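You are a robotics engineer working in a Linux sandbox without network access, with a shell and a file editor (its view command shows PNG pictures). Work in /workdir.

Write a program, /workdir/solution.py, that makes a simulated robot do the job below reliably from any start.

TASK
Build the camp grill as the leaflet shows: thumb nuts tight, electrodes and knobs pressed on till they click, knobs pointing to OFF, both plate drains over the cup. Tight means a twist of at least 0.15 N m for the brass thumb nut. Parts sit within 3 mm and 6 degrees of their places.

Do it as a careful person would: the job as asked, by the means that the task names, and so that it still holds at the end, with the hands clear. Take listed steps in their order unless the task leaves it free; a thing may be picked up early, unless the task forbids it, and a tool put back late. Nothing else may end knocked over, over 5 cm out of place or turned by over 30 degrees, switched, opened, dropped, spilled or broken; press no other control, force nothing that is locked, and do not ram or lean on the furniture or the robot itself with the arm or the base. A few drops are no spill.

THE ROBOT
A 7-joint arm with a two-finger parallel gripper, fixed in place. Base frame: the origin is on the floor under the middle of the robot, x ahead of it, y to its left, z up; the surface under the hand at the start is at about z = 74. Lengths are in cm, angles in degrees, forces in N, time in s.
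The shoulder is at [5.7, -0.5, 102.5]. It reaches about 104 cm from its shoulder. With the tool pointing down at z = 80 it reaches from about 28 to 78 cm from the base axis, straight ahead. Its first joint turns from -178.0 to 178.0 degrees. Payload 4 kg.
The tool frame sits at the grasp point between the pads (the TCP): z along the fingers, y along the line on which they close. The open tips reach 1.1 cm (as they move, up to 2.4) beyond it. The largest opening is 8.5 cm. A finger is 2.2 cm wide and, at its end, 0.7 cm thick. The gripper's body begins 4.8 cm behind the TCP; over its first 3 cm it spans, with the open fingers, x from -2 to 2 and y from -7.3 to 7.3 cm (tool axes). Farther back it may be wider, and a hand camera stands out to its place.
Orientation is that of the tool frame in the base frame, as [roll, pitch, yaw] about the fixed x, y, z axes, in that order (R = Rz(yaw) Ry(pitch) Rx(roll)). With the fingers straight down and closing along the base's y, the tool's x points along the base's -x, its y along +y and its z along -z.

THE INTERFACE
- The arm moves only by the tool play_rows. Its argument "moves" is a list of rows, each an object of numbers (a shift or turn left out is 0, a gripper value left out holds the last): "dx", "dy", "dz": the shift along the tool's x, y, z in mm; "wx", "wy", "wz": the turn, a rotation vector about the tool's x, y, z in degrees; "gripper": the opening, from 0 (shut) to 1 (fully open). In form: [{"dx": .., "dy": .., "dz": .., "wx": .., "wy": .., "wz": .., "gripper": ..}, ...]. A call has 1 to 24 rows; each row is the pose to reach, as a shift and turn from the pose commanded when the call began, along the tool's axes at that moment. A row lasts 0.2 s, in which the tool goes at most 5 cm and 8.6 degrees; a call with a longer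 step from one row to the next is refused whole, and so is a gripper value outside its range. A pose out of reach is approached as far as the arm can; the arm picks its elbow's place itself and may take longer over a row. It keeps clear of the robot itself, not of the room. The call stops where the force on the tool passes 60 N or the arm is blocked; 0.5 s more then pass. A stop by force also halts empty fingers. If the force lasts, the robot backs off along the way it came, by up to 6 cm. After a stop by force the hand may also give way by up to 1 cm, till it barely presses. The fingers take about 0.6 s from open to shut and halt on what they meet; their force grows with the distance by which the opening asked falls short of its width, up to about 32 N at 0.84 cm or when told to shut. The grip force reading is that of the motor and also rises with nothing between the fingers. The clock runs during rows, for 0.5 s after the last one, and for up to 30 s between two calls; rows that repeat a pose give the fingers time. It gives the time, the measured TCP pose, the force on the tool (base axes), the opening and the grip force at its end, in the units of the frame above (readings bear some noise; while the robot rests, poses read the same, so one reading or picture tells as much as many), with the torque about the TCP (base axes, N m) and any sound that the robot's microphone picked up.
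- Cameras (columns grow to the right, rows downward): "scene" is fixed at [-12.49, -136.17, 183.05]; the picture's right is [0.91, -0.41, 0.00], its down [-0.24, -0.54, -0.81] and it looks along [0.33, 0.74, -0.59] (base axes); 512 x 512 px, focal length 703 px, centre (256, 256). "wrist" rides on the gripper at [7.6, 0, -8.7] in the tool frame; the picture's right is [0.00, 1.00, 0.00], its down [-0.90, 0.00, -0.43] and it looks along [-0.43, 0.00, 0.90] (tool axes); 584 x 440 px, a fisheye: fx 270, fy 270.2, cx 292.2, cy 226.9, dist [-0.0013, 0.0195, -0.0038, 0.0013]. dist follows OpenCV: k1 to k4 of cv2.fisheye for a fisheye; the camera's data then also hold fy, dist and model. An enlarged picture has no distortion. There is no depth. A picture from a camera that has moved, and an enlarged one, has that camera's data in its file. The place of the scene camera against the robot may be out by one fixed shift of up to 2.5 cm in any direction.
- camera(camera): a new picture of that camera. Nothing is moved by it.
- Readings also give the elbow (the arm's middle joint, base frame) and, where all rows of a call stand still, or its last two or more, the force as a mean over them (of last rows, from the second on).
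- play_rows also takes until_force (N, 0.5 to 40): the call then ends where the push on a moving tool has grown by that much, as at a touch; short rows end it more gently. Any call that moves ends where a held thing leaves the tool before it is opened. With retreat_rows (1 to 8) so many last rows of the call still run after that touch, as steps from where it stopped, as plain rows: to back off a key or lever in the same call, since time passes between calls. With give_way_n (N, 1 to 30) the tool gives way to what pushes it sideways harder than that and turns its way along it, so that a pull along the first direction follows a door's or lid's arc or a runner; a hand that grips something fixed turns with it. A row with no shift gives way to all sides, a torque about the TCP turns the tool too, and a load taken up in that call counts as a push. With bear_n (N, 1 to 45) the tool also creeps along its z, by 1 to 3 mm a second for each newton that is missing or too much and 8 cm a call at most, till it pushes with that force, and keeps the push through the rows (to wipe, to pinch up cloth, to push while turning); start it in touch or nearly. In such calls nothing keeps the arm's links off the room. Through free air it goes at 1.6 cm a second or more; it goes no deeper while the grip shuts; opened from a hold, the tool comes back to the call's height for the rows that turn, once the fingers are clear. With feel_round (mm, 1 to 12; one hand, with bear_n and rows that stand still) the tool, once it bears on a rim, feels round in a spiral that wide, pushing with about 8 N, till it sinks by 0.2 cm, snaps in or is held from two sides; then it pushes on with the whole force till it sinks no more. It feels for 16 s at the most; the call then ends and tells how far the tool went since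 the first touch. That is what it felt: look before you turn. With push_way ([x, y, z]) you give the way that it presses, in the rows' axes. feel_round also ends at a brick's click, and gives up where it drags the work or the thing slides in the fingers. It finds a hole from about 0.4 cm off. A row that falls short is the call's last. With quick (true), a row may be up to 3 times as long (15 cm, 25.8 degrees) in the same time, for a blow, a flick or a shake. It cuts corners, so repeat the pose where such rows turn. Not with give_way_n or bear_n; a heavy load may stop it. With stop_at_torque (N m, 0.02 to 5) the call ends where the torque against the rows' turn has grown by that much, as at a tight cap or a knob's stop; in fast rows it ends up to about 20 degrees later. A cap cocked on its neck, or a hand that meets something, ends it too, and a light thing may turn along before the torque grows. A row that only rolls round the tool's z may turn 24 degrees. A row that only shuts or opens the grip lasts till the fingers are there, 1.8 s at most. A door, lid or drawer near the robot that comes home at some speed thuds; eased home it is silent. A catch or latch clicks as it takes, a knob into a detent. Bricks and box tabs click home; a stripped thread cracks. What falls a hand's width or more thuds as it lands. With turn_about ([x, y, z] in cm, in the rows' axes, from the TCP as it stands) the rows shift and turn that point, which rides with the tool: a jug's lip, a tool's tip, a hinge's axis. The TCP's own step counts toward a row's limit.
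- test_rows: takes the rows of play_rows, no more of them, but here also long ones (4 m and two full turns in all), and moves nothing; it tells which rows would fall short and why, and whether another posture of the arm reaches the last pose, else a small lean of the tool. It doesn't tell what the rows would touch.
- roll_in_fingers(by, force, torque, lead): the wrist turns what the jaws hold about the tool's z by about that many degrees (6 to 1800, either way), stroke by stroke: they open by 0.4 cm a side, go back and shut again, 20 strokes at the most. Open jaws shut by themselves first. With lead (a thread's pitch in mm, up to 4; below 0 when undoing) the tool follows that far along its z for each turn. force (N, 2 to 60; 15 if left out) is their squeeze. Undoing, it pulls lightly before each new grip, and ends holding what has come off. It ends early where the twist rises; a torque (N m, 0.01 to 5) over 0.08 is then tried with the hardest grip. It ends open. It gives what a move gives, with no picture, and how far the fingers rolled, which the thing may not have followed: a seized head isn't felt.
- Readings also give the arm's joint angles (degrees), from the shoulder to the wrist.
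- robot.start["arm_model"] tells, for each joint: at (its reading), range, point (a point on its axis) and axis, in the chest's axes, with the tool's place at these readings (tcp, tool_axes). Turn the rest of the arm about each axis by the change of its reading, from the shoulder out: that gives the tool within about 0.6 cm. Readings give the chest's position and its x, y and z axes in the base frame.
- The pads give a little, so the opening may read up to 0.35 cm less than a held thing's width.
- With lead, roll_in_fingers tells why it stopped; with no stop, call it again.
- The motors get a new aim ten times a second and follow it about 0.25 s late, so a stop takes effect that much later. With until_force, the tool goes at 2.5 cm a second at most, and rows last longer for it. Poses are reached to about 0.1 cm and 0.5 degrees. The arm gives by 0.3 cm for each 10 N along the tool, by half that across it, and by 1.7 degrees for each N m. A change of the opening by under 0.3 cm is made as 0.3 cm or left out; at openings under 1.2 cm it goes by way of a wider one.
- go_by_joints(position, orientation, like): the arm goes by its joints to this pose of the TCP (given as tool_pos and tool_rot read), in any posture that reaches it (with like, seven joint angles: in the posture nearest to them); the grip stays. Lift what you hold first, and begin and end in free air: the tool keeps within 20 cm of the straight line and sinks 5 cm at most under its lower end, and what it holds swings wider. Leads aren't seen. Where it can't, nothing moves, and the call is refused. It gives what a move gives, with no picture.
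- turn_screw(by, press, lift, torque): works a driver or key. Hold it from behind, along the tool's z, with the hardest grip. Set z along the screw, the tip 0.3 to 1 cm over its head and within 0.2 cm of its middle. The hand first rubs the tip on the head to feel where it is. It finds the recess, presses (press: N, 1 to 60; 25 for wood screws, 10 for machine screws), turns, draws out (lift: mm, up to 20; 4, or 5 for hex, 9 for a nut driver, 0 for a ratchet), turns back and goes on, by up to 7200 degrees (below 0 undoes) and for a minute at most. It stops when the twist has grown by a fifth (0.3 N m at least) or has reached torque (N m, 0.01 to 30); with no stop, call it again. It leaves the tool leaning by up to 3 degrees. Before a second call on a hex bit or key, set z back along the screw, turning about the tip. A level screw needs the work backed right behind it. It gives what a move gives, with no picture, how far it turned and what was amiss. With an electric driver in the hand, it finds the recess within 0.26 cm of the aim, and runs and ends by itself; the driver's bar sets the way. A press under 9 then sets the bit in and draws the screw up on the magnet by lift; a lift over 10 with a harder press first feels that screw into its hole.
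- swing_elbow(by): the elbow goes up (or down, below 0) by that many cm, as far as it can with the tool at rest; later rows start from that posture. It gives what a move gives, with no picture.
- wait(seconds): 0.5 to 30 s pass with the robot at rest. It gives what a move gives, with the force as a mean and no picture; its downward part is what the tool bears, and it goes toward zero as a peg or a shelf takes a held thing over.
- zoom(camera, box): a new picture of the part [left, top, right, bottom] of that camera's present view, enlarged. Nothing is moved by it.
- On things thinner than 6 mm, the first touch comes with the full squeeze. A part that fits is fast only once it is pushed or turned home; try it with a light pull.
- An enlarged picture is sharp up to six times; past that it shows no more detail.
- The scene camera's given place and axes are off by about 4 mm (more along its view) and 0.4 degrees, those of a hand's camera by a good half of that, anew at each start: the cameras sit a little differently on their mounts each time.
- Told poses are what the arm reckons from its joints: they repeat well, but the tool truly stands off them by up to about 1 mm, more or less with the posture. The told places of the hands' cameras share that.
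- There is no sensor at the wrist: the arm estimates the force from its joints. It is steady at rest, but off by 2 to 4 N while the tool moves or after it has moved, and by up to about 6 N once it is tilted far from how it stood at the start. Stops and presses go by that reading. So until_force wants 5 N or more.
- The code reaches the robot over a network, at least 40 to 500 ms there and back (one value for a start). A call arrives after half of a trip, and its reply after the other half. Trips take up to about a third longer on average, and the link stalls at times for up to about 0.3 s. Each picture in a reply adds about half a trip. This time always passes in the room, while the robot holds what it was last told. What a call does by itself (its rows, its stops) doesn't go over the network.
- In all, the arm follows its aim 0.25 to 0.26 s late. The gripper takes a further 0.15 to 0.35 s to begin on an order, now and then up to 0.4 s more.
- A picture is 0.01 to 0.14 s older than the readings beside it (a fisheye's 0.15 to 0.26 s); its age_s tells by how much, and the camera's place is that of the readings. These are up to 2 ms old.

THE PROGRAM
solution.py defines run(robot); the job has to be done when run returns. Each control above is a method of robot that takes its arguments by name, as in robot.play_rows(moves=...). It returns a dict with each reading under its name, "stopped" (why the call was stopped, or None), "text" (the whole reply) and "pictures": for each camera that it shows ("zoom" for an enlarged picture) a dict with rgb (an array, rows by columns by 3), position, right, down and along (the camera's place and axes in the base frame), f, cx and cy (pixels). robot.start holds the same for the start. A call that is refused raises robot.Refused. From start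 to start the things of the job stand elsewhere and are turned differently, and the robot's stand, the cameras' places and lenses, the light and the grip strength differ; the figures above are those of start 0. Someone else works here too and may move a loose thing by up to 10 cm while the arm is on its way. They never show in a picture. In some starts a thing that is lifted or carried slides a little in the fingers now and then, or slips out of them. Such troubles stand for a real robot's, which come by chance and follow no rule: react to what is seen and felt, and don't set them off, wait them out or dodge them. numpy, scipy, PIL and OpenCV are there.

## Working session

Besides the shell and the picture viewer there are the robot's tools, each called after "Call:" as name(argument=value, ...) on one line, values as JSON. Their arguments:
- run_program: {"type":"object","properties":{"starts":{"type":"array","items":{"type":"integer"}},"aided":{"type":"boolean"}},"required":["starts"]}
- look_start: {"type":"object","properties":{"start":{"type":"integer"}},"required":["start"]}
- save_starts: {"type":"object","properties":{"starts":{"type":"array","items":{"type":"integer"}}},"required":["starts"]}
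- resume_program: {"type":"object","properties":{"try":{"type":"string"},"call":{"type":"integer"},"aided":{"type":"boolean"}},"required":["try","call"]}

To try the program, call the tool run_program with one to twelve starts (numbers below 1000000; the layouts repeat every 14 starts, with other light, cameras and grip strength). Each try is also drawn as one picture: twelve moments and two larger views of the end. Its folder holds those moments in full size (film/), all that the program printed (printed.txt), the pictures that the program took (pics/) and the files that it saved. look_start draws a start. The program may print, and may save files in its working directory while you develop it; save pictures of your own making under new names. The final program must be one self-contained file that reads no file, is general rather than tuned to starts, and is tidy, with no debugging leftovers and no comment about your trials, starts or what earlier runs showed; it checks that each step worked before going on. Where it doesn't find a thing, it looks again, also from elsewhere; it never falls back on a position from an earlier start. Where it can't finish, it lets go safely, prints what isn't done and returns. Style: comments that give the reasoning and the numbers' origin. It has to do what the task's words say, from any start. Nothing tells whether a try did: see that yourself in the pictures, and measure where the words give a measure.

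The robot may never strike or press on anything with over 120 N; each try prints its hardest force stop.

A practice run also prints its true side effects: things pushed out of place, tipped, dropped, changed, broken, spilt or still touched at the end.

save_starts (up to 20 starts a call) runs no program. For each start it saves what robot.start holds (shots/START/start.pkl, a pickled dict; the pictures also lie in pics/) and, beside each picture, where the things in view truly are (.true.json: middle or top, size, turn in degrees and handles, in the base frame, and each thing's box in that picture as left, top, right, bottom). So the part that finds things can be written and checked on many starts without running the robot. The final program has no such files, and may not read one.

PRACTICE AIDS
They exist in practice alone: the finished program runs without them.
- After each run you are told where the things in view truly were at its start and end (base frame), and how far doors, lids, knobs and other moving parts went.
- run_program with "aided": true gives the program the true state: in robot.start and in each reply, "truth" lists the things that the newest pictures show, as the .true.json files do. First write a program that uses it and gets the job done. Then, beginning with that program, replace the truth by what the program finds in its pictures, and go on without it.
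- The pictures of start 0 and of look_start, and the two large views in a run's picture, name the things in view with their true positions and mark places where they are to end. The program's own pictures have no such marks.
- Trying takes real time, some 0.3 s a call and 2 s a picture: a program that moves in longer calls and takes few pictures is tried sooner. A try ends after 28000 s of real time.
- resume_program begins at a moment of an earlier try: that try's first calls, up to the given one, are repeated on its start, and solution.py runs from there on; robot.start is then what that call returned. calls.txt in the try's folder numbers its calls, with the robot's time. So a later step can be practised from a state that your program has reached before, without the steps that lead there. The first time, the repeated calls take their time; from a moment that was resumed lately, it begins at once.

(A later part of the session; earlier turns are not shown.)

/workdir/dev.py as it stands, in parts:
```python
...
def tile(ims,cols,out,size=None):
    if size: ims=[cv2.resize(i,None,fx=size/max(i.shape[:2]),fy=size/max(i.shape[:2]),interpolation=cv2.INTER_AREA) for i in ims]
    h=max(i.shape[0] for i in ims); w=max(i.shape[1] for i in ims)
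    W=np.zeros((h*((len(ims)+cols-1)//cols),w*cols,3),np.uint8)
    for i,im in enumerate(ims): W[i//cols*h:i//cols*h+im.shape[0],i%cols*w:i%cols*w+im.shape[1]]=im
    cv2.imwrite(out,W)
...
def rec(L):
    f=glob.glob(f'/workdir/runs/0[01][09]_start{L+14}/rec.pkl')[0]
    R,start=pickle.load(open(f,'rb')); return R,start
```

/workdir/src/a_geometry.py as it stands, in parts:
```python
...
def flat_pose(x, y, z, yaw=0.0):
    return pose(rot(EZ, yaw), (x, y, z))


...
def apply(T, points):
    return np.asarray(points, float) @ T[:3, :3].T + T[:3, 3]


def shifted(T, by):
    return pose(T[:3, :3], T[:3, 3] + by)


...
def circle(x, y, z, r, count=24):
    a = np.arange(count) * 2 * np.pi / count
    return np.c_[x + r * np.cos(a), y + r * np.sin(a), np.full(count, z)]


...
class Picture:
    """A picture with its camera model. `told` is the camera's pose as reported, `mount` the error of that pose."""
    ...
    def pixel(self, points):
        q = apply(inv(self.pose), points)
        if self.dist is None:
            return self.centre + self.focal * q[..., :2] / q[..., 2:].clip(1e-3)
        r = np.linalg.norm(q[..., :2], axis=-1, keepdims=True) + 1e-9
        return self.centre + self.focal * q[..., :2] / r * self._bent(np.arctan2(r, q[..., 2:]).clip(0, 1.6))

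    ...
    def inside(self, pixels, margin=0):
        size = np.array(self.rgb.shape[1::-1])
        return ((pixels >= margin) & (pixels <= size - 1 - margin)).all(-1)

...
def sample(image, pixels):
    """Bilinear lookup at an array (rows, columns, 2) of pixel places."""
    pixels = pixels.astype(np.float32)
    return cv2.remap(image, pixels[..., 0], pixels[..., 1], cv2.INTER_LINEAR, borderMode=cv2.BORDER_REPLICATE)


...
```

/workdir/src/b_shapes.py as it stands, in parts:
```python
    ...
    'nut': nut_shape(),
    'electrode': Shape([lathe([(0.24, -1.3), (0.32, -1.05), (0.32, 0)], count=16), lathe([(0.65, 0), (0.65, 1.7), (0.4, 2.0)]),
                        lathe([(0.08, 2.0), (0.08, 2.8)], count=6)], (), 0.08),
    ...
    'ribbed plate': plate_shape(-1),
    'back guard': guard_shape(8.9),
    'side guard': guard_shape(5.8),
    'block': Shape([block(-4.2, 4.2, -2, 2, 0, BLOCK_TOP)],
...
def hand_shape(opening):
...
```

View /workdir/pics/m1.png

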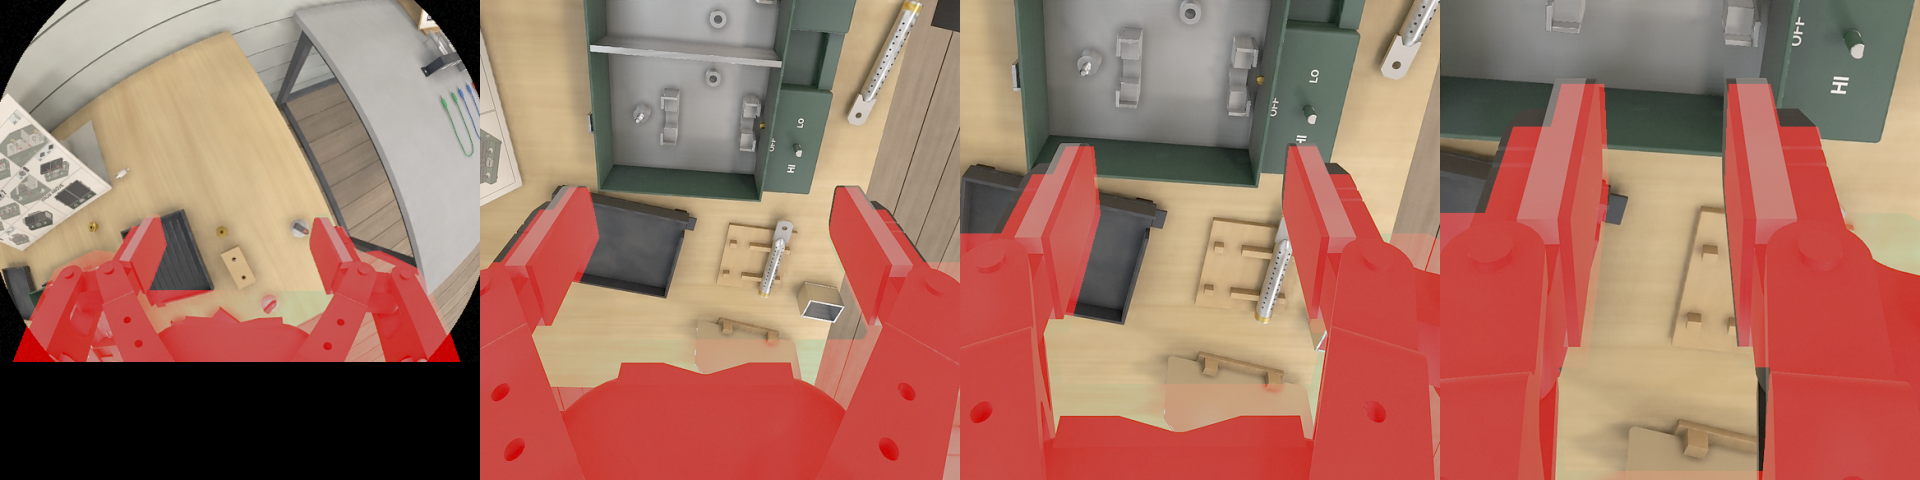

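```bash
cd /workdir && cat > src/d_finder.py <<'E'


# ---------------------------------------------------------------- finding things by colour, in views laid flat

def ramp(x, low, high):
    return np.clip((x - low) / (high - low), 0, 1)


def outline_of(picture, solids, T):
    """A mask of the pixels that these solids cover."""
    mask = np.zeros(picture.rgb.shape[:2], np.uint8)
    for solid in solids:
        ends = solid.corners[:, None], solid.corners[None]
        points = np.concatenate([(ends[0] + (ends[1] - ends[0]) * t).reshape(-1, 3) for t in (0.25, 0.5, 1)]) \
            if len(solid.corners) <= 12 else solid.corners
        cv2.fillConvexPoly(mask, cv2.convexHull(picture.pixel(apply(T, points)).clip(-3000, 3000).astype(np.int32)), 1)
    return mask


def colours_of(picture, shown):
    """Each pixel's share in a few colour classes, judged against the table's wood so that light and cast drop out.

    In logarithms against that wood, anything grey has 0.4 more blue and 0.2 less red than green,
    the box's paint 0.45 less red, brass 0.2 to 0.6 less blue, and the black plates 1.1 less of all.
    """
    r, g, b = np.log(picture.rgb.astype(np.float32) + 3).transpose(2, 0, 1)
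    warm = shown & (r - b > 0.45) & (g - b > 0.25)
    warm = warm if warm.mean() > 0.02 else shown
    warm = warm & (g >= np.percentile(g[warm], 40))  # the floor is of a darker wood
    red, blue = r - g - np.median((r - g)[warm]), b - g - np.median((b - g)[warm])
    weight = (shown & (abs(red) < 0.08) & (abs(blue) < 0.1)) * np.exp(4 * (g - np.median(g[warm]))).clip(0, 1.5) + 1e-3 * warm
    near = [cv2.blur(cv2.blur(x, (81, 81)), (81, 81)) for x in (weight * g, weight)]
    light = g - (near[0] + 0.02 * np.median(g[warm])) / (near[1] + 0.02)
    detail = g - cv2.blur(g, (11, 11))
    neutral, brass, dim = ramp(blue, 0.13, 0.28), ramp(-blue, 0.07, 0.22) * ramp(-red, -0.3, -0.2), ramp(-light, 0.4, 0.75)
    green = ramp(-red, 0.28, 0.38) * ramp(-blue, -0.5, -0.4)
    return {'wood': (1 - neutral) * (1 - brass) * (1 - dim) * ramp(-red, -0.16, -0.08), 'brass': brass, 'green': green,
            'neutral': neutral * (1 - green), 'grey': neutral * (1 - green) * (1 - dim), 'dark': dim * ramp(blue, 0.05, 0.2) * (1 - green),
            'white': neutral * ramp(light, -0.1, 0.12), 'red': ramp(red, 0.12, 0.35),
            'hole': ramp(-detail, 0.15, 0.5), 'shine': ramp(detail, 0.05, 0.3) * ramp(blue, 0.05, 0.2)}


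def patch(x0, x1, y0, y1, count=4):
    return np.array([(x, y) for x in np.linspace(x0, x1, count) for y in np.linspace(y0, y1, count)])


def frame(x, y0, y1):
    return np.array([p for p in patch(-x, x, y0, y1, 7) if abs(p[0]) == x or p[1] in (y0, y1)])


def ring(r, y=0.0):
    return circle(0, y, 0, r, 12)[:, :2]


def flanks(x, y0, y1):
    return np.array([(s * x, y) for s in (-1, 1) for y in np.linspace(y0, y1, 8)])


def rails(half, *ys):
    return np.array([(x, y) for x in np.linspace(-half, half, 12) for y in ys])


# How each thing looks from above: the height at which to lay the views flat, the step of the search (cm, degrees),
# and regions of its own frame with the colour that they show (~ for "anything but"). The first one holds the origin.
LOOKS = {
    'box': (5.0, 1.0, 6, [('neutral', patch(-13, 13, -4, 10)), ('green', patch(-14, -4, -11.5, -7)), ('green', patch(4, 14, -11.5, -7))]),
    'leaflet': (0.3, 0.5, 3, [('grey', rails(20, 0.5)), ('grey', patch(-19, 19, 1, 9, 7)), ('~neutral', rails(20, -0.9))]),
    'plate': (2.0, 0.75, 6, [('dark', patch(-6.9, 6.9, -7.6, 8.8, 7)), ('~dark', frame(8.9, -9.6, 10.8))]),
    'tent': (1.4, 0.5, 10, [('neutral', patch(-2, 2, -4.3, 4.3)), ('dark', patch(-2, 2, -4.3, 4.3)), ('~neutral', frame(3.2, -5.7, 5.7))]),
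    'knob': (2.3, 0.25, 15, [('dark', patch(-0.2, 0.2, -1.2, 0, 3)), ('grey', flanks(1.15, -0.5, 0.5)), ('~neutral', ring(2.9)),
                             ('~dark', patch(-0.1, 0.1, 0.6, 0.9, 2))]),
    'burner': (1.7, 0.25, 4, [('neutral', patch(-0.3, 0.3, -5.5, 6.6, 9)), ('~neutral', flanks(1.8, -6, 6.5)), ('~neutral', patch(0, 0, 8, 8.5, 2))]),
    'cup': (3.5, 0.25, 10, [('neutral', patch(-2.4, 2.4, -1.5, 1.5)), ('~neutral', frame(3.6, -2.7, 2.7)), ('shine', frame(2.66, -1.76, 1.76))]),
    'back guard': (8.55, 0.25, 2, [('shine', rails(7.2, 0)), ('~shine', rails(7.2, -0.9, 0.9))]),
    'side guard': (8.55, 0.25, 3, [('shine', rails(4.3, 0)), ('~shine', rails(4.3, -0.9, 0.9)), ('~shine', flanks(7, -0.1, 0.1))]),
    'block': (1.8, 0.25, 5, [('wood', patch(-1.2, 1.2, -1.2, 1.2)), ('hole', ring(0.12) + (BLOCK_HOLE_X, 0)), ('hole', ring(0.12) - (BLOCK_HOLE_X, 0)),
                             ('wood', frame(3.5, -1.3, 1.3))]),
    'nut': (1.7, 0.25, 360, [('brass', ring(0.7)), ('~brass', ring(2.2)), ('~neutral', ring(0.8))]),
    'electrode': (0.9, 0.25, 15, [('white', patch(-0.3, 0.3, 0.25, 1.5)), ('~neutral', flanks(1.3, -1, 2)), ('neutral', patch(0, 0, -0.8, -0.2, 3)),
                                  ('~white', ring(2.6, 0.5))]),
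}
CELL = 0.25


class Overview:
    """Wrist pictures of a stretch of the table, from which things are picked out one by one."""

    def __init__(self, pictures, low, high, level):
        self.pictures, self.low, self.level = pictures, np.array(low[:2], float), level
        self.size = np.ceil(np.subtract(high[:2], low[:2])).astype(int)
        self.shown, self.colours = [], []
        for picture in pictures:
            shown = cv2.blur(picture.rgb.max(2), (5, 5)) > 12  # the corners of a fisheye picture are black
            for shape, T, _ in picture.blockers:
                ahead = [s for s in shape.solids if apply(inv(picture.pose) @ T, s.corners)[:, 2].min() > 0.5]
                shown &= cv2.dilate(outline_of(picture, ahead, T), np.ones((7, 7))) == 0
            self.shown.append(shown)
            self.colours.append(colours_of(picture, shown))
        self.area = np.ones(self.size * round(1 / CELL), bool)

    def remove(self, shape, T):
        """Blanks a thing that is accounted for, so that no other is found in its place."""
        for picture, shown in zip(self.pictures, self.shown):
            covered = cv2.findNonZero(outline_of(picture, shape.solids, T))
            if covered is not None:
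                shown &= cv2.dilate(cv2.fillConvexPoly(np.zeros(shown.shape, np.uint8), cv2.convexHull(covered), 1), np.ones((5, 5))) == 0

    def flat(self, names, height):
        """Maps (x by y) of these colours at a height over the table; near and steep views count most."""
        x, y = np.meshgrid(*(a + 0.5 + np.arange(n) for a, n in zip(self.low, self.size)), indexing='ij')
        points = np.stack([x, y, np.full(x.shape, self.level + height)], -1)
        maps, total = {name: 0 for name in names}, 1e-4
        for picture, shown, colours in zip(self.pictures, self.shown, self.colours):
            pixels, weight = (cv2.resize(a.astype(np.float32), self.area.shape[::-1]) for a in
                              (picture.pixel(points), (40 / np.linalg.norm(points - picture.eye, axis=-1)) ** 8))
            weight = weight * picture.inside(pixels, 2) * (sample(shown.astype(np.uint8), pixels) > 0)
            total = total + weight
            maps = {name: maps[name] + weight * sample(colours[name], pixels) for name in names}
        return {name: (maps[name] / total * self.area).astype(np.float32) for name in names}

    def keep_to_table(self):
        """Limits the search to the outline round all large stretches of the table's wood."""
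        wood = cv2.morphologyEx((self.flat(['wood'], 0)['wood'] > 0.6).astype(np.uint8), cv2.MORPH_OPEN, np.ones((9, 9)))
        _, labels, stats, _ = cv2.connectedComponentsWithStats(wood)
        large = 1 + np.flatnonzero(stats[1:, cv2.CC_STAT_AREA] > 0.25 * stats[1:, cv2.CC_STAT_AREA].max())
        corners = cv2.boxPoints(cv2.minAreaRect(cv2.findNonZero(np.isin(labels, large).astype(np.uint8))))
        self.area = cv2.fillConvexPoly(np.zeros_like(wood), corners.astype(np.int32), 1) > 0
        return self.low + CELL * corners[:, ::-1]

    def candidates(self, look, most):
        """The best places for a look, as (score, pose on the table)."""
        height, step, turn, regions = LOOKS[look]
        maps = self.flat({name.lstrip('~') for name, _ in regions}, height)
        stride = round(step / CELL)
        seeds = cv2.blur(maps[regions[0][0]], (5, 5))[::stride, ::stride]
        if look == 'block':
            seeds = seeds * cv2.dilate(maps['hole'], np.ones((19, 19)))
        places = np.argwhere(seeds > 0.25 * seeds.max() + 0.01) * stride
        if not len(places):
            return []
        yaws = np.arange(0, 360, turn)
        scores = np.ones((len(places), len(yaws)), np.float32)
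        for name, points in regions:
            offsets = np.array([points @ rot(EZ, yaw)[:2, :2].T for yaw in yaws]) / CELL
            live = np.nonzero(scores > 0.3 * scores.max())
            mean = np.concatenate([sample(maps[name.lstrip('~')], (places[i, None] + offsets[j])[..., ::-1]).mean(1) for i, j in
                                   zip(*(np.array_split(k, 1 + len(k) // 30000) for k in live))])
            kept = scores[live] * (1 - mean if name[0] == '~' else mean)
            scores[:] = 0
            scores[live] = kept
            if not kept.any():
                return []
        best, found = scores.max(1), []
        while len(found) < most and best.max() > 0:
            i = best.argmax()
            found.append((float(best[i]), flat_pose(*(self.low + CELL * (places[i] + 0.5)), self.level, yaws[scores[i].argmax()])))
            apart = (places - places[i]) * CELL @ found[-1][1][:2, :2]
            best[(np.abs(apart) < np.abs(regions[0][1]).max(0) + 1.8).all(1)] = 0
        return found
E
cat >> dev.py <<'E'
def survey(L):
    R,start=rec(L); pics=[]
    for r in R:
        if r[0]=='survey':
            p=Picture(r[1]); p.blockers=[(hand_shape(8.5),r[2],.15)]; pics.append(p)
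    return pics,start
E
cat > t.py <<'E'
from dev import *
import time
N={'box':'green fire box','plate':'plate','tent':'tent','knob':'knob','burner':'burner','cup':'cup','back guard':'back wind','side guard':'side wind','nut':'nut','electrode':'electrode'}
CNT=dict(box=1,leaflet=1,plate=2,tent=2,knob=2,burner=2,cup=1,block=1,nut=2,electrode=2); CNT['back guard']=1; CNT['side guard']=2
for L in map(int,sys.argv[1:]):
    pics,start=survey(L); t0=time.time()
    O=Overview(pics,(-20,-90),(120,110),73.9); tab=O.keep_to_table(); print(L,'table',np.linalg.norm(tab-np.roll(tab,1,0),axis=1)[:2].round(),end=' ')
    for k in ['box','leaflet','plate','back guard','side guard','tent','knob','burner','cup','block','nut','electrode']:
        c=O.candidates(k,CNT[k]+1); tr=[t for t in start['truth'] if N.get(k,'zz') in t['name']]
        print('|',k[:6],end=' ')
        for i,(s,T) in enumerate(c):
            d=min([np.linalg.norm(T[:2,3]-t['centre'][:2]) for t in tr]+[99]) 
            print(f'{s:.2f}'+('*' if (d>1.8 and tr and i<CNT[k]) else ''),end=' ')
            if i<CNT[k] and k!='electrode': O.remove(SHAPES['flat plate' if k=='plate' else k],shifted(T,[0,0,{'burner':1.2}.get(k,.6 if 'guard' in k else 0)]))
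    print(round(time.time()-t0,1))
E
python t.py 0 1 2 3 4 5 6 7 8 9 10 11 12 13
```

```text
0 table [156. 114.] | box 0.94 0.30 | leafle 0.81 0.75 | plate 0.97 0.97 0.54 | back g 0.70* 0.65 | side g 0.83* 0.70* 0.67 | tent 0.83 0.82 0.50 | knob 0.62 0.57* 0.42 | burner 0.97 0.97* 0.96 | cup 0.29 0.17 | block 0.79 0.20 | nut 0.99 0.97 0.44 | electr 0.94 0.87 0.56 10.8
1 table [ 78. 135.] | box 0.86 0.17 | leafle 0.82 0.74 | plate 0.99 0.99 0.40 | back g 0.78* 0.70 | side g 0.88* 0.86* 0.81 | tent 0.91 0.79 0.64 | knob 0.76* 0.75 0.32 | burner 0.99 0.98 0.91 | cup 0.38 0.18 | block 0.60 0.13 | nut 0.99 0.91 | electr 0.90 0.86 0.79 8.6
2 table [118. 165.] | box 0.91 0.10 | leafle 0.87 0.77 | plate 0.98 0.98 0.60 | back g 0.75 0.66 | side g 0.83* 0.80* 0.78 | tent 0.89 0.81 0.60 | knob 0.84* 0.64 0.33 | burner 1.00 0.99 0.97 | cup 0.27 0.15 | block 0.75 | nut 0.99 0.98 | electr 0.92 0.83 0.54 13.8
3 table [ 73. 130.] | box 0.82 0.05 | leafle 0.81 0.76 | plate 0.99 0.98 0.37 | back g 0.62* 0.57 | side g 0.77* 0.70 0.67 | tent 0.78 0.74 0.19 | knob 0.89* 0.65 0.49 | burner 1.00 0.97* 0.94 | cup 0.43 0.22 | block 0.76 0.16 | nut 1.00 0.99 | electr 0.94 0.90* 0.82 7.6
4 table [114. 160.] | box 0.84 0.17 | leafle 0.79 0.70 | plate 0.99 0.98 0.52 | back g 0.73* 0.69 | side g 0.80* 0.78* 0.64 | tent 0.79 0.67 0.53 | knob 0.91 0.70* 0.50 | burner 0.95 0.94 0.91 | cup 0.29* 0.23 | block 0.79 0.19 | nut 0.99 0.95 0.46 | electr 0.98 0.85 0.74 12.8
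5 table [ 77. 134.] | box 0.87 0.23 | leafle 0.75 0.74 | plate 0.99 0.98 0.39 | back g 0.71* 0.69 | side g 0.83* 0.78* 0.77 | tent 0.84 0.78 0.47 | knob 0.68 0.58* 0.47 | burner 0.99 0.89 0.86 | cup 0.37 0.20 | block 0.83 0.14 | nut 0.99 0.93 | electr 0.90 0.89 0.63 6.8
6 table [151. 123.] | box 0.94 0.46 | leafle 0.80 0.74 | plate 0.98 0.97 0.66 | back g 0.89* 0.88 | side g 0.89* 0.87* 0.85 | tent 0.95 0.95 0.54 | knob 0.76 0.63* 0.35 | burner 1.00 0.99 0.93 | cup 0.31 0.24 | block 0.68 0.13 | nut 0.99 0.99 | electr 0.92 0.89 0.62 17.8
7 table [ 72. 130.] | box 0.72 0.03 | leafle 0.83 0.72 | plate 0.98 0.97 0.40 | back g 0.83 0.56 | side g 0.81 0.79* 0.74 | tent 0.94 0.80 0.20 | knob 0.63 0.53* 0.43 | burner 0.96* 0.94 0.93 | cup 0.35 0.17 | block 0.53 0.48 | nut 0.97 0.85 0.57 | electr 0.77 0.62* 0.60 7.0
8 table [119. 175.] | box 0.80 0.03 | leafle 0.84 0.71 | plate 0.98 0.98 0.59 | back g 0.93 0.79 | side g 0.93 0.82* 0.80 | tent 0.83 0.75 0.58 | knob 0.66* 0.60 0.35 | burner 1.00 0.99 0.99 | cup 0.39 0.17 | block 0.65 0.15 | nut 0.99 0.95 | electr 0.92 0.91 0.57 14.3
9 table [ 72. 130.] | box 0.97 0.04 | leafle 0.81 0.76 | plate 0.98 0.96 0.40 | back g 0.64 0.59 | side g 0.78* 0.77* 0.70 | tent 0.85 0.76 0.14 | knob 0.77 0.69* 0.49 | burner 1.00 1.00 0.94 | cup 0.29 0.26 | block 0.86 0.17 | nut 0.99 0.93 | electr 0.91 0.85 0.82 7.0
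10 table [114. 170.] | box 0.72 0.03 | leafle 0.78 0.67 | plate 0.99 0.98 0.54 | back g 0.65* 0.63 | side g 0.70* 0.65* 0.64 | tent 0.74 0.69 0.55 | knob 0.77* 0.75 0.35 | burner 0.98 0.97 0.91 | cup 0.37 0.23 | block 0.63 0.13 | nut 0.96 0.93 0.45 | electr 0.93 0.63 0.43 8.9
11 table [119. 155.] | box 0.94 0.35 | leafle 0.77 0.71 | plate 0.99 0.98 0.55 | back g 0.81* 0.63 | side g 0.90* 0.82* 0.76 | tent 0.75 0.62* 0.49 | knob 0.66* 0.58 0.33 | burner 0.98 0.97 0.96 | cup 0.18* 0.17 | block 0.75 0.15 | nut 0.99 0.65 0.46 | electr 0.86 0.86 0.65 12.0
12 table [ 72. 130.] | box 0.77 0.02 | leafle 0.83 0.68 | plate 0.98 0.97 0.31 | back g 0.69* 0.63 | side g 0.71* 0.70* 0.61 | tent 0.84 0.72 0.24 | knob 0.67* 0.64 0.51 | burner 1.00 1.00 0.97 | cup 0.36 0.21 | block 0.79 0.20 | nut 1.00 0.99 0.40 | electr 0.92 0.87 0.46 8.7
13 table [197. 135.] | box 0.72 0.13 | leafle 0.77 0.77 | plate 0.99 0.96 0.73 | back g 0.91* 0.88 | side g 0.85* 0.80* 0.80 | tent 0.68 0.66 0.52 | knob 0.55 0.54* 0.35 | burner 0.99 0.99 0.74 | cup 0.47 0.29 | block 0.52 0.12 | nut 0.67 0.66* 0.66 | electr 0.62 0.58 0.56 25.2
```

```bash
cd /workdir && cat > t.py <<'E'
from dev import *
ims=[]
for L in (0,13,6,4):
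    pics,start=survey(L)
    O=Overview(pics,(-20,-90),(120,110),73.9)
    for c,p in zip(O.colours,pics):
        for i,k in enumerate('rgb'): c[k]=p.rgb[...,i].astype(np.float32)
    m=O.flat(['wood','r','g','b'],0); s=O.flat(['shine'],8.55)
    ims+=[np.dstack([m[k] for k in 'bgr']).astype(np.uint8)[::-1,::-1],(np.dstack([m['wood']]*3)*255).astype(np.uint8)[::-1,::-1],(np.dstack([s['shine']]*3)*255).astype(np.uint8)[::-1,::-1]]
tile(ims,3,'pics/m1.png',640)
E
python t.py
```

```text
(no output)
```

View /workdir/pics/m1.png

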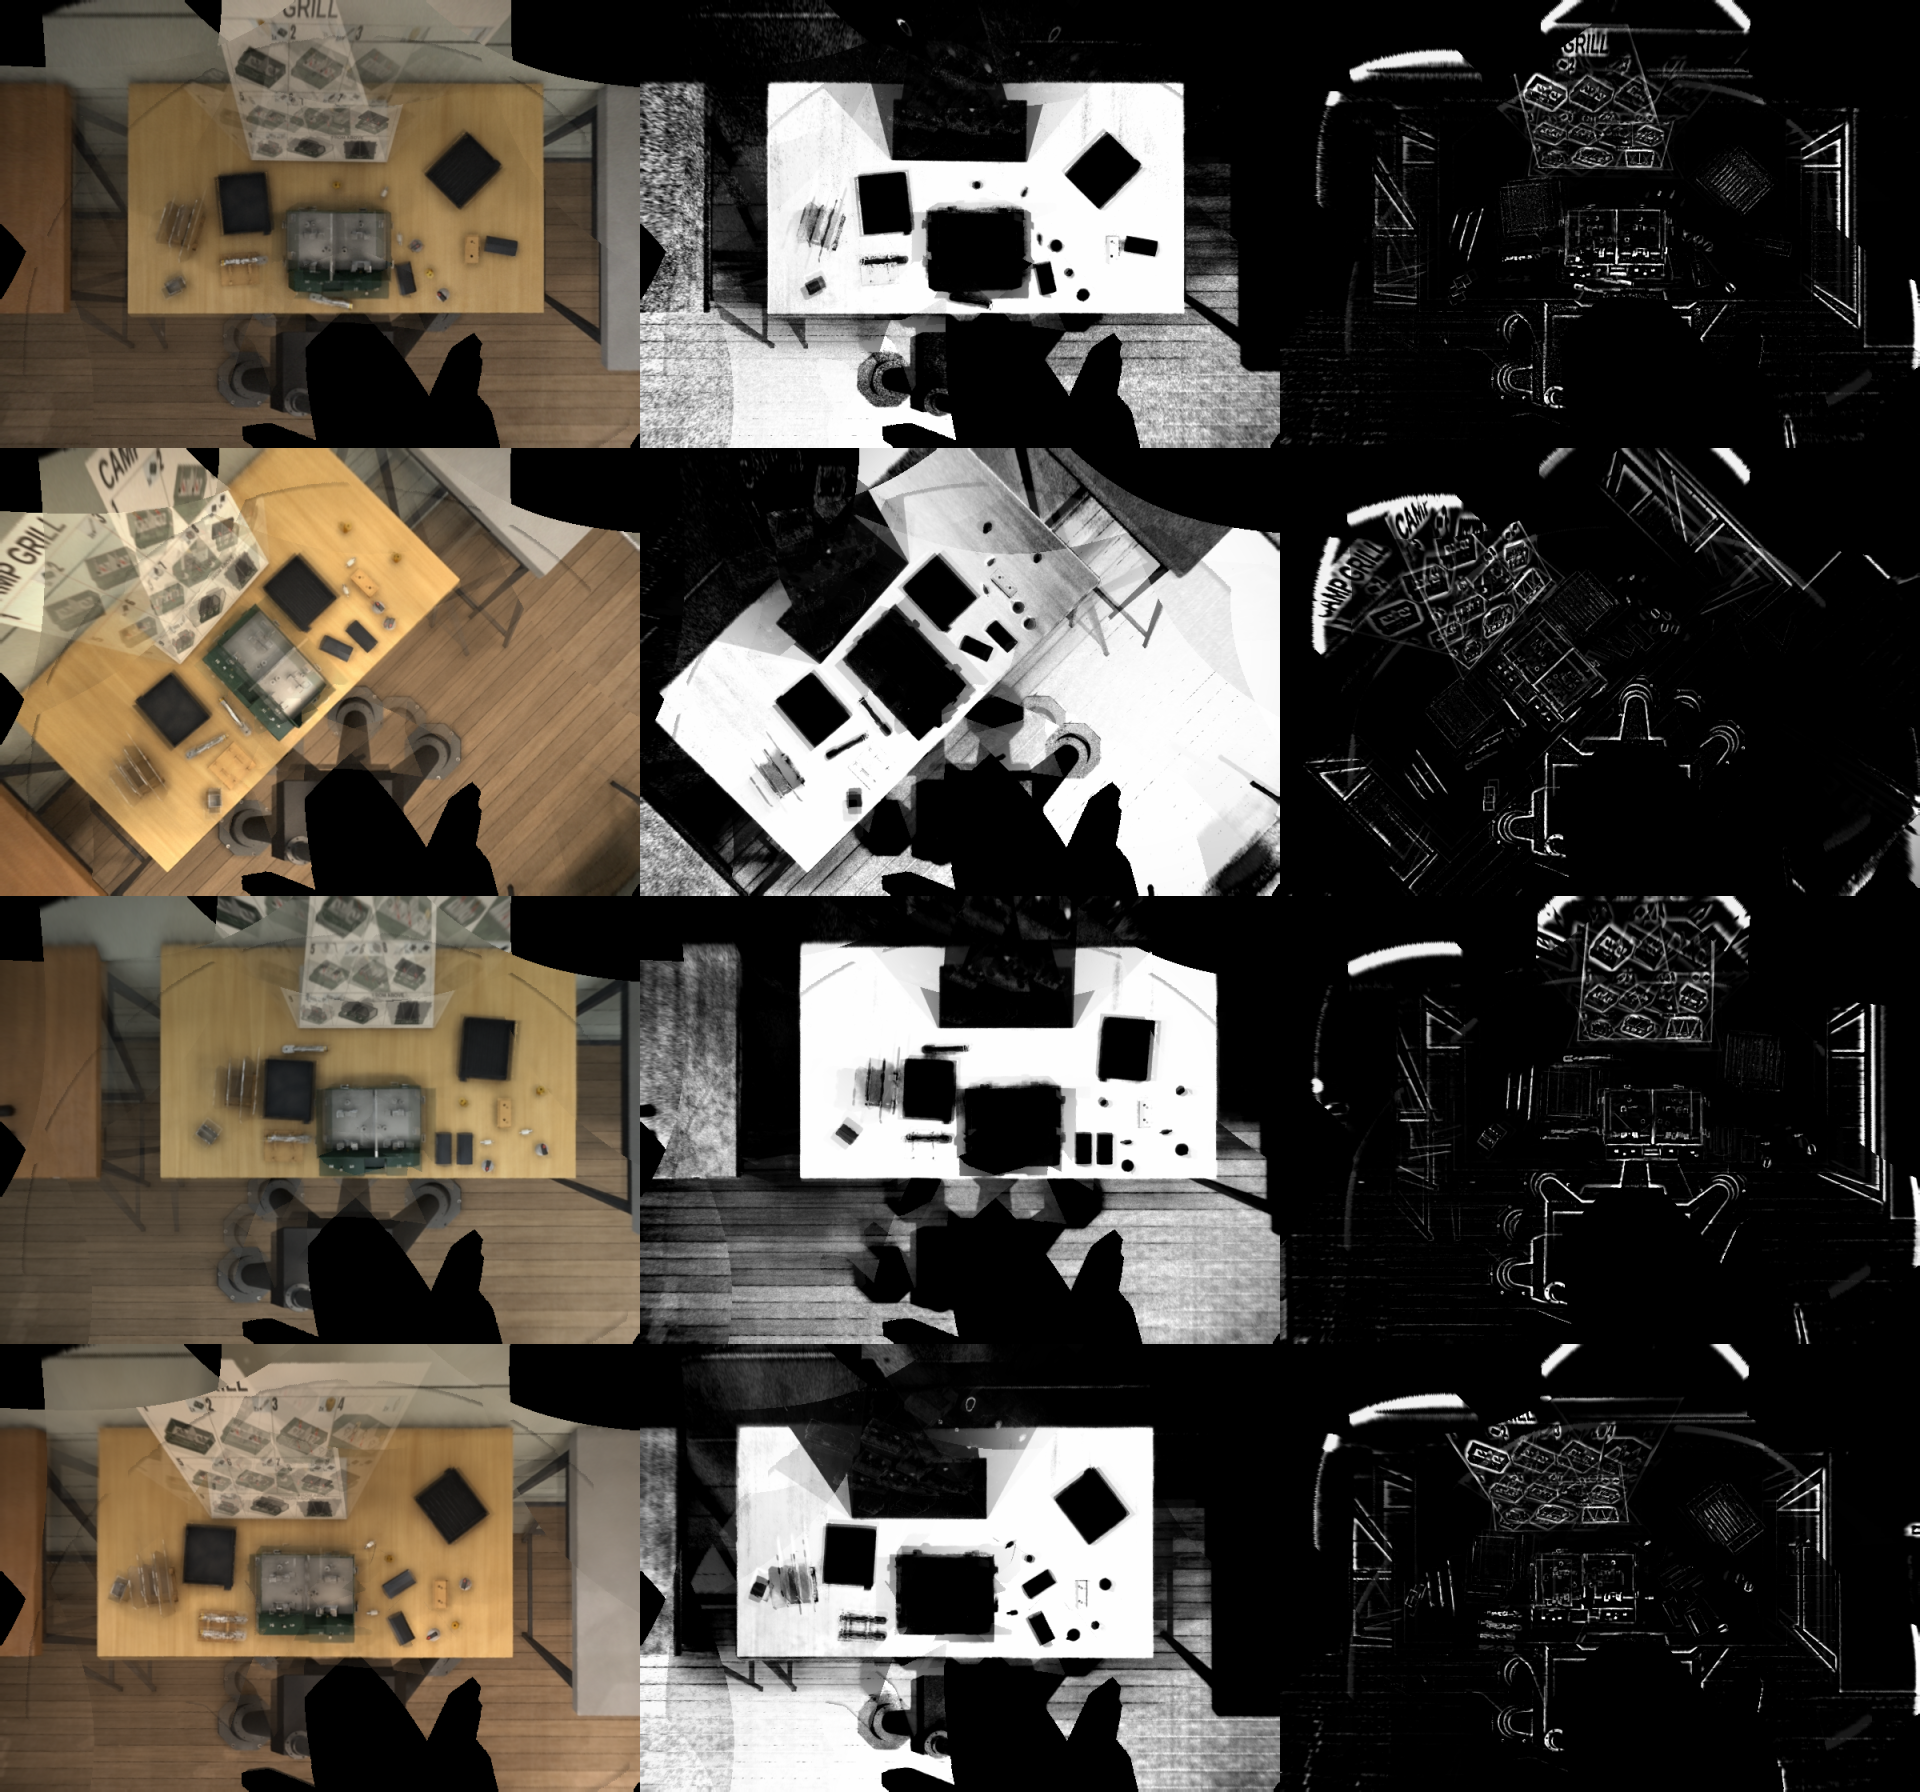

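```bash
cd /workdir && python - <<'E'
s=open('src/d_finder.py').read()
a=s.index('def colours_of'); b=s.index('    detail = g -')
s=s[:a]+'''def log_colours(picture):
    r, g, b = np.log(picture.rgb.astype(np.float32) + 3).transpose(2, 0, 1)
    return g, r - g, b - g


def wood_colour(pictures):
    """The table's colour: that of the lighter half of all warm pixels, as the floor is of a darker wood."""
    g, red, blue = np.concatenate([np.reshape(log_colours(p), (3, -1))[:, ::7] for p in pictures], axis=1)
    warm = (red - blue > 0.45) & (blue < -0.25)
    warm &= g >= np.median(g[warm])
    return np.median([g[warm], red[warm], blue[warm]], axis=1)


def colours_of(picture, shown, wood):
    """Each pixel's share in a few colour classes, judged against the table's wood so that light and cast drop out.

    In logarithms against that wood, anything grey has 0.4 more blue and 0.2 less red than green,
    the box's paint 0.45 less red, brass 0.2 to 0.6 less blue, and the black plates 1.1 less of all.
    """
    g, red, blue = (a - float(b) for a, b in zip(log_colours(picture), wood))
    weight = (shown & (abs(red) < 0.08) & (abs(blue) < 0.1)) * np.exp(5 * g).clip(0, 1.5)
    near = [cv2.blur(cv2.blur(x, (81, 81)), (81, 81)) for x in (weight * g, weight)]
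    light = g - near[0] / (near[1] + 0.02)
'''+s[b:]
s=s.replace("'shine': ramp(detail, 0.05, 0.3) * ramp(blue, 0.05, 0.2)}","'shine': ramp(detail, 0.05, 0.3) * ramp(blue, 0.05, 0.2), 'brightness': g}")
s=s.replace("def __init__(self, pictures, low, high, level):","def __init__(self, pictures, low, high, level, wood):").replace("colours_of(picture, shown))","colours_of(picture, shown, wood))")
s=s.replace("            shown = cv2.blur(picture.rgb.max(2), (5, 5)) > 12  # the corners of a fisheye picture are black\n",
"""            rows, columns = np.indices(picture.rgb.shape[:2])
            # A fisheye picture is black beyond about 64 degrees from its axis.
            shown = np.hypot(columns - picture.centre[0], rows - picture.centre[1]) < (9 if picture.dist is None else 1.08) * picture.focal[0]
""")
a=s.index('        """Limits the search'); b=s.index('        corners = cv2.boxPoints')
s=s[:a]+'''        """Limits the search to the rectangle round the large, light, even stretches of wood."""
        maps = self.flat(['wood', 'brightness'], 0)
        step = cv2.morphologyEx(cv2.blur(maps['brightness'], (3, 3)), cv2.MORPH_GRADIENT, np.ones((5, 5)))
        wood = cv2.morphologyEx(((maps['wood'] > 0.6) & (step < 0.15)).astype(np.uint8), cv2.MORPH_OPEN, np.ones((9, 9)))
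        _, labels, stats, _ = cv2.connectedComponentsWithStats(wood)
        large = 1 + np.flatnonzero(stats[1:, cv2.CC_STAT_AREA] > 0.1 * stats[1:, cv2.CC_STAT_AREA].max())
        bright = np.array([np.percentile(maps['brightness'][labels == i], 80) for i in large])
        large = large[bright > bright.max() - 0.3]
'''+s[b:]
s=s.replace("""    'back guard': (8.55""","""    'guards': (8.55, 0.25, 2, [('shine', rails(4.3, 0)), ('shine', rails(4.3, RACK_PITCH)), ('shine', rails(7.2, -RACK_PITCH)),
                               ('~shine', rails(4.3, -4.4, -2.6, -0.9, 0.9, 2.6, 4.4)), ('~shine', flanks(7, 0, 0))]),
    'back guard': (8.55""")
open('src/d_finder.py','w').write(s)
E
cat > t.py <<'E'
from dev import *
import time
N={'box':'green fire box','plate':'plate','tent':'tent','knob':'zz','burner':'burner','cup':'cup','guards':'side wind','nut':'nut','electrode':'electrode'}
CNT=dict(box=1,leaflet=1,plate=2,tent=2,knob=2,burner=2,cup=1,block=1,nut=2,electrode=2,guards=1)
for L in map(int,sys.argv[1:]):
    pics,start=survey(L); t0=time.time()
    O=Overview(pics,(-20,-90),(120,110),73.9,wood_colour(pics)); tab=O.keep_to_table(); print(L,'table',np.linalg.norm(tab-np.roll(tab,1,0),axis=1)[:2].round(),end=' ')
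    for k in ['box','leaflet','plate','guards','tent','knob','burner','cup','block','nut','electrode']:
        c=O.candidates(k,CNT[k]+1); tr=[t for t in start['truth'] if N.get(k,'zz') in t['name']]
        print('|',k[:6],end=' ')
        for i,(s,T) in enumerate(c):
            d=min([np.linalg.norm(T[:2,3]-t['centre'][:2]) for t in tr]+[99]) 
            print(f'{s:.2f}'+('*' if (d>1.8 and tr and i<CNT[k]) else ''),end=' ')
            if i<CNT[k] and k=='guards':
                for j,g in ((-1,'back guard'),(0,'side guard'),(1,'side guard')): O.remove(SHAPES[g],T@flat_pose(0,j*3.5,.6))
            elif i<CNT[k] and k!='electrode': O.remove(SHAPES['flat plate' if k=='plate' else k],shifted(T,[0,0,{'burner':1.2}.get(k,0)]))
    print(round(time.time()-t0,1))
E
python t.py 0 1 2 3 4 5 6 7 8 9 10 11 12 13
```

```text
0 table [ 70. 130.] | box 0.94 0.03 | leafle 0.80 0.76 | plate 0.97 0.96 | guards 0.21 | tent 0.84 0.83 | knob 0.62 0.57 0.37 | burner 1.00 0.99 0.95 | cup 0.33 0.09 | block 0.79 | nut 0.99 0.97 | electr 0.92 0.87 0.43 3.8
1 table [ 71. 130.] | box 0.86 0.16 | leafle 0.74 0.73 | plate 0.99 0.99 0.28 | guards 0.20 | tent 0.91 0.80 0.19 | knob 0.77 0.75 0.34 | burner 0.99 0.98 0.86 | cup 0.38 0.15 | block 0.60 0.10 | nut 0.99 0.91 | electr 0.89 0.85 0.59 5.7
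2 table [ 70. 129.] | box 0.90 0.03 | leafle 0.86 0.75 | plate 0.98 0.98 0.31 | guards 0.33 | tent 0.89 0.85 0.19 | knob 0.84 0.63 0.33 | burner 1.00 0.99 0.97 | cup 0.27 0.15 | block 0.75 | nut 0.99 0.98 | electr 0.93 0.80 0.52 6.2
3 table [ 70. 130.] | box 0.82 0.05 | leafle 0.80 0.76 | plate 0.99 0.98 0.36 | guards 0.29 | tent 0.78 0.74 0.20 | knob 0.89 0.65 0.32 | burner 1.00 0.96 0.87 | cup 0.44 0.18 | block 0.76 0.13 | nut 1.00 0.99 | electr 0.94 0.81 0.53 6.8
4 table [130.  70.] | box 0.83 0.01 | leafle 0.76 0.71 | plate 0.99 0.97 | guards 0.10 0.07 | tent 0.79 0.67 0.20 | knob 0.91 0.71 0.34 | burner 1.00 0.99 0.98 | cup 0.28 0.18 | block 0.79 | nut 0.99 0.95 0.55 | electr 0.98 0.85* 0.84 7.1
5 table [ 71. 130.] | box 0.87 0.23 | leafle 0.76 0.73 | plate 0.99 0.98 0.39 | guards 0.29 | tent 0.84 0.78 0.19 | knob 0.69 0.58 0.34 | burner 0.99 0.91 0.89 | cup 0.37 0.14 | block 0.83 | nut 0.99 0.93 | electr 0.91 0.88 0.55 5.0
6 table [130.  71.] | box 0.93 0.03 | leafle 0.88 0.74 | plate 0.98 0.97 0.36 | guards 0.41 | tent 0.95 0.95 0.18 | knob 0.77 0.64 0.39 | burner 1.00 0.99 0.98 | cup 0.31 0.16 | block 0.68 | nut 0.99 0.99 | electr 0.92 0.90 0.52 5.6
7 table [ 70. 129.] | box 0.70 0.03 | leafle 0.85 0.72 | plate 0.98 0.97 0.33 | guards 0.25 | tent 0.94 0.80 0.20 | knob 0.64 0.53 0.43 | burner 0.99* 0.94 0.87 | cup 0.36 0.16 | block 0.53 0.27 | nut 0.97 0.86 0.56 | electr 0.81 0.63* 0.61 5.5
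8 table [ 70. 130.] | box 0.78 0.02 | leafle 0.87 0.67 | plate 0.98 0.98 0.35 | guards 0.43 | tent 0.83 0.75 0.19 | knob 0.66 0.60 0.42 | burner 1.00 0.99 0.97 | cup 0.40 0.15 | block 0.65 0.11 | nut 0.99 0.95 | electr 0.91 0.86 0.59 5.5
9 table [ 70. 129.] | box 0.97 0.03 | leafle 0.88 0.75 | plate 0.98 0.96 0.32 | guards 0.17* 0.06 | tent 0.86 0.78 0.18 | knob 0.77 0.69 0.38 | burner 1.00 1.00 0.99 | cup 0.29 0.21 | block 0.86 0.14 | nut 0.99 0.94 | electr 0.97 0.83 0.79 5.5
10 table [130.  70.] | box 0.70 0.03 | leafle 0.77 0.65 | plate 0.99 0.98 0.25 | guards 0.04 0.02 | tent 0.74 0.68 | knob 0.78 0.75 0.38 | burner 0.99 0.99* 0.99 | cup 0.41 0.10 | block 0.63 0.10 | nut 0.96 0.93 0.41 | electr 0.92 0.62* 0.58 3.9
11 table [ 70. 130.] | box 0.94 0.37 | leafle 0.78 0.73 | plate 0.99 0.98 0.24 | guards 0.13* | tent 0.74 0.47 0.20 | knob 0.66 0.59 0.38 | burner 1.00 0.99 0.90 | cup 0.15* 0.15 | block 0.75 | nut 1.00 0.66 0.38 | electr 0.87 0.85 0.58 5.9
12 table [ 70. 129.] | box 0.77 0.02 | leafle 0.78 0.68 | plate 0.98 0.97 0.31 | guards 0.17 0.07 | tent 0.85 0.73 0.19 | knob 0.68 0.64 0.38 | burner 1.00 1.00 0.88 | cup 0.36 0.18 | block 0.79 0.13 | nut 1.00 0.99 0.39 | electr 0.91 0.85 0.47 6.9
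13 table [ 71. 129.] | box 0.69 0.13 | leafle 0.80 0.77 | plate 0.99 0.96 0.32 | guards 0.21 0.07 | tent 0.73 0.67 0.17 | knob 0.76 0.66 0.35 | burner 0.99 0.99 0.82 | cup 0.47 0.19 | block 0.72 0.12 | nut 0.98 0.92 0.43 | electr 0.83 0.74 0.59 6.2
```

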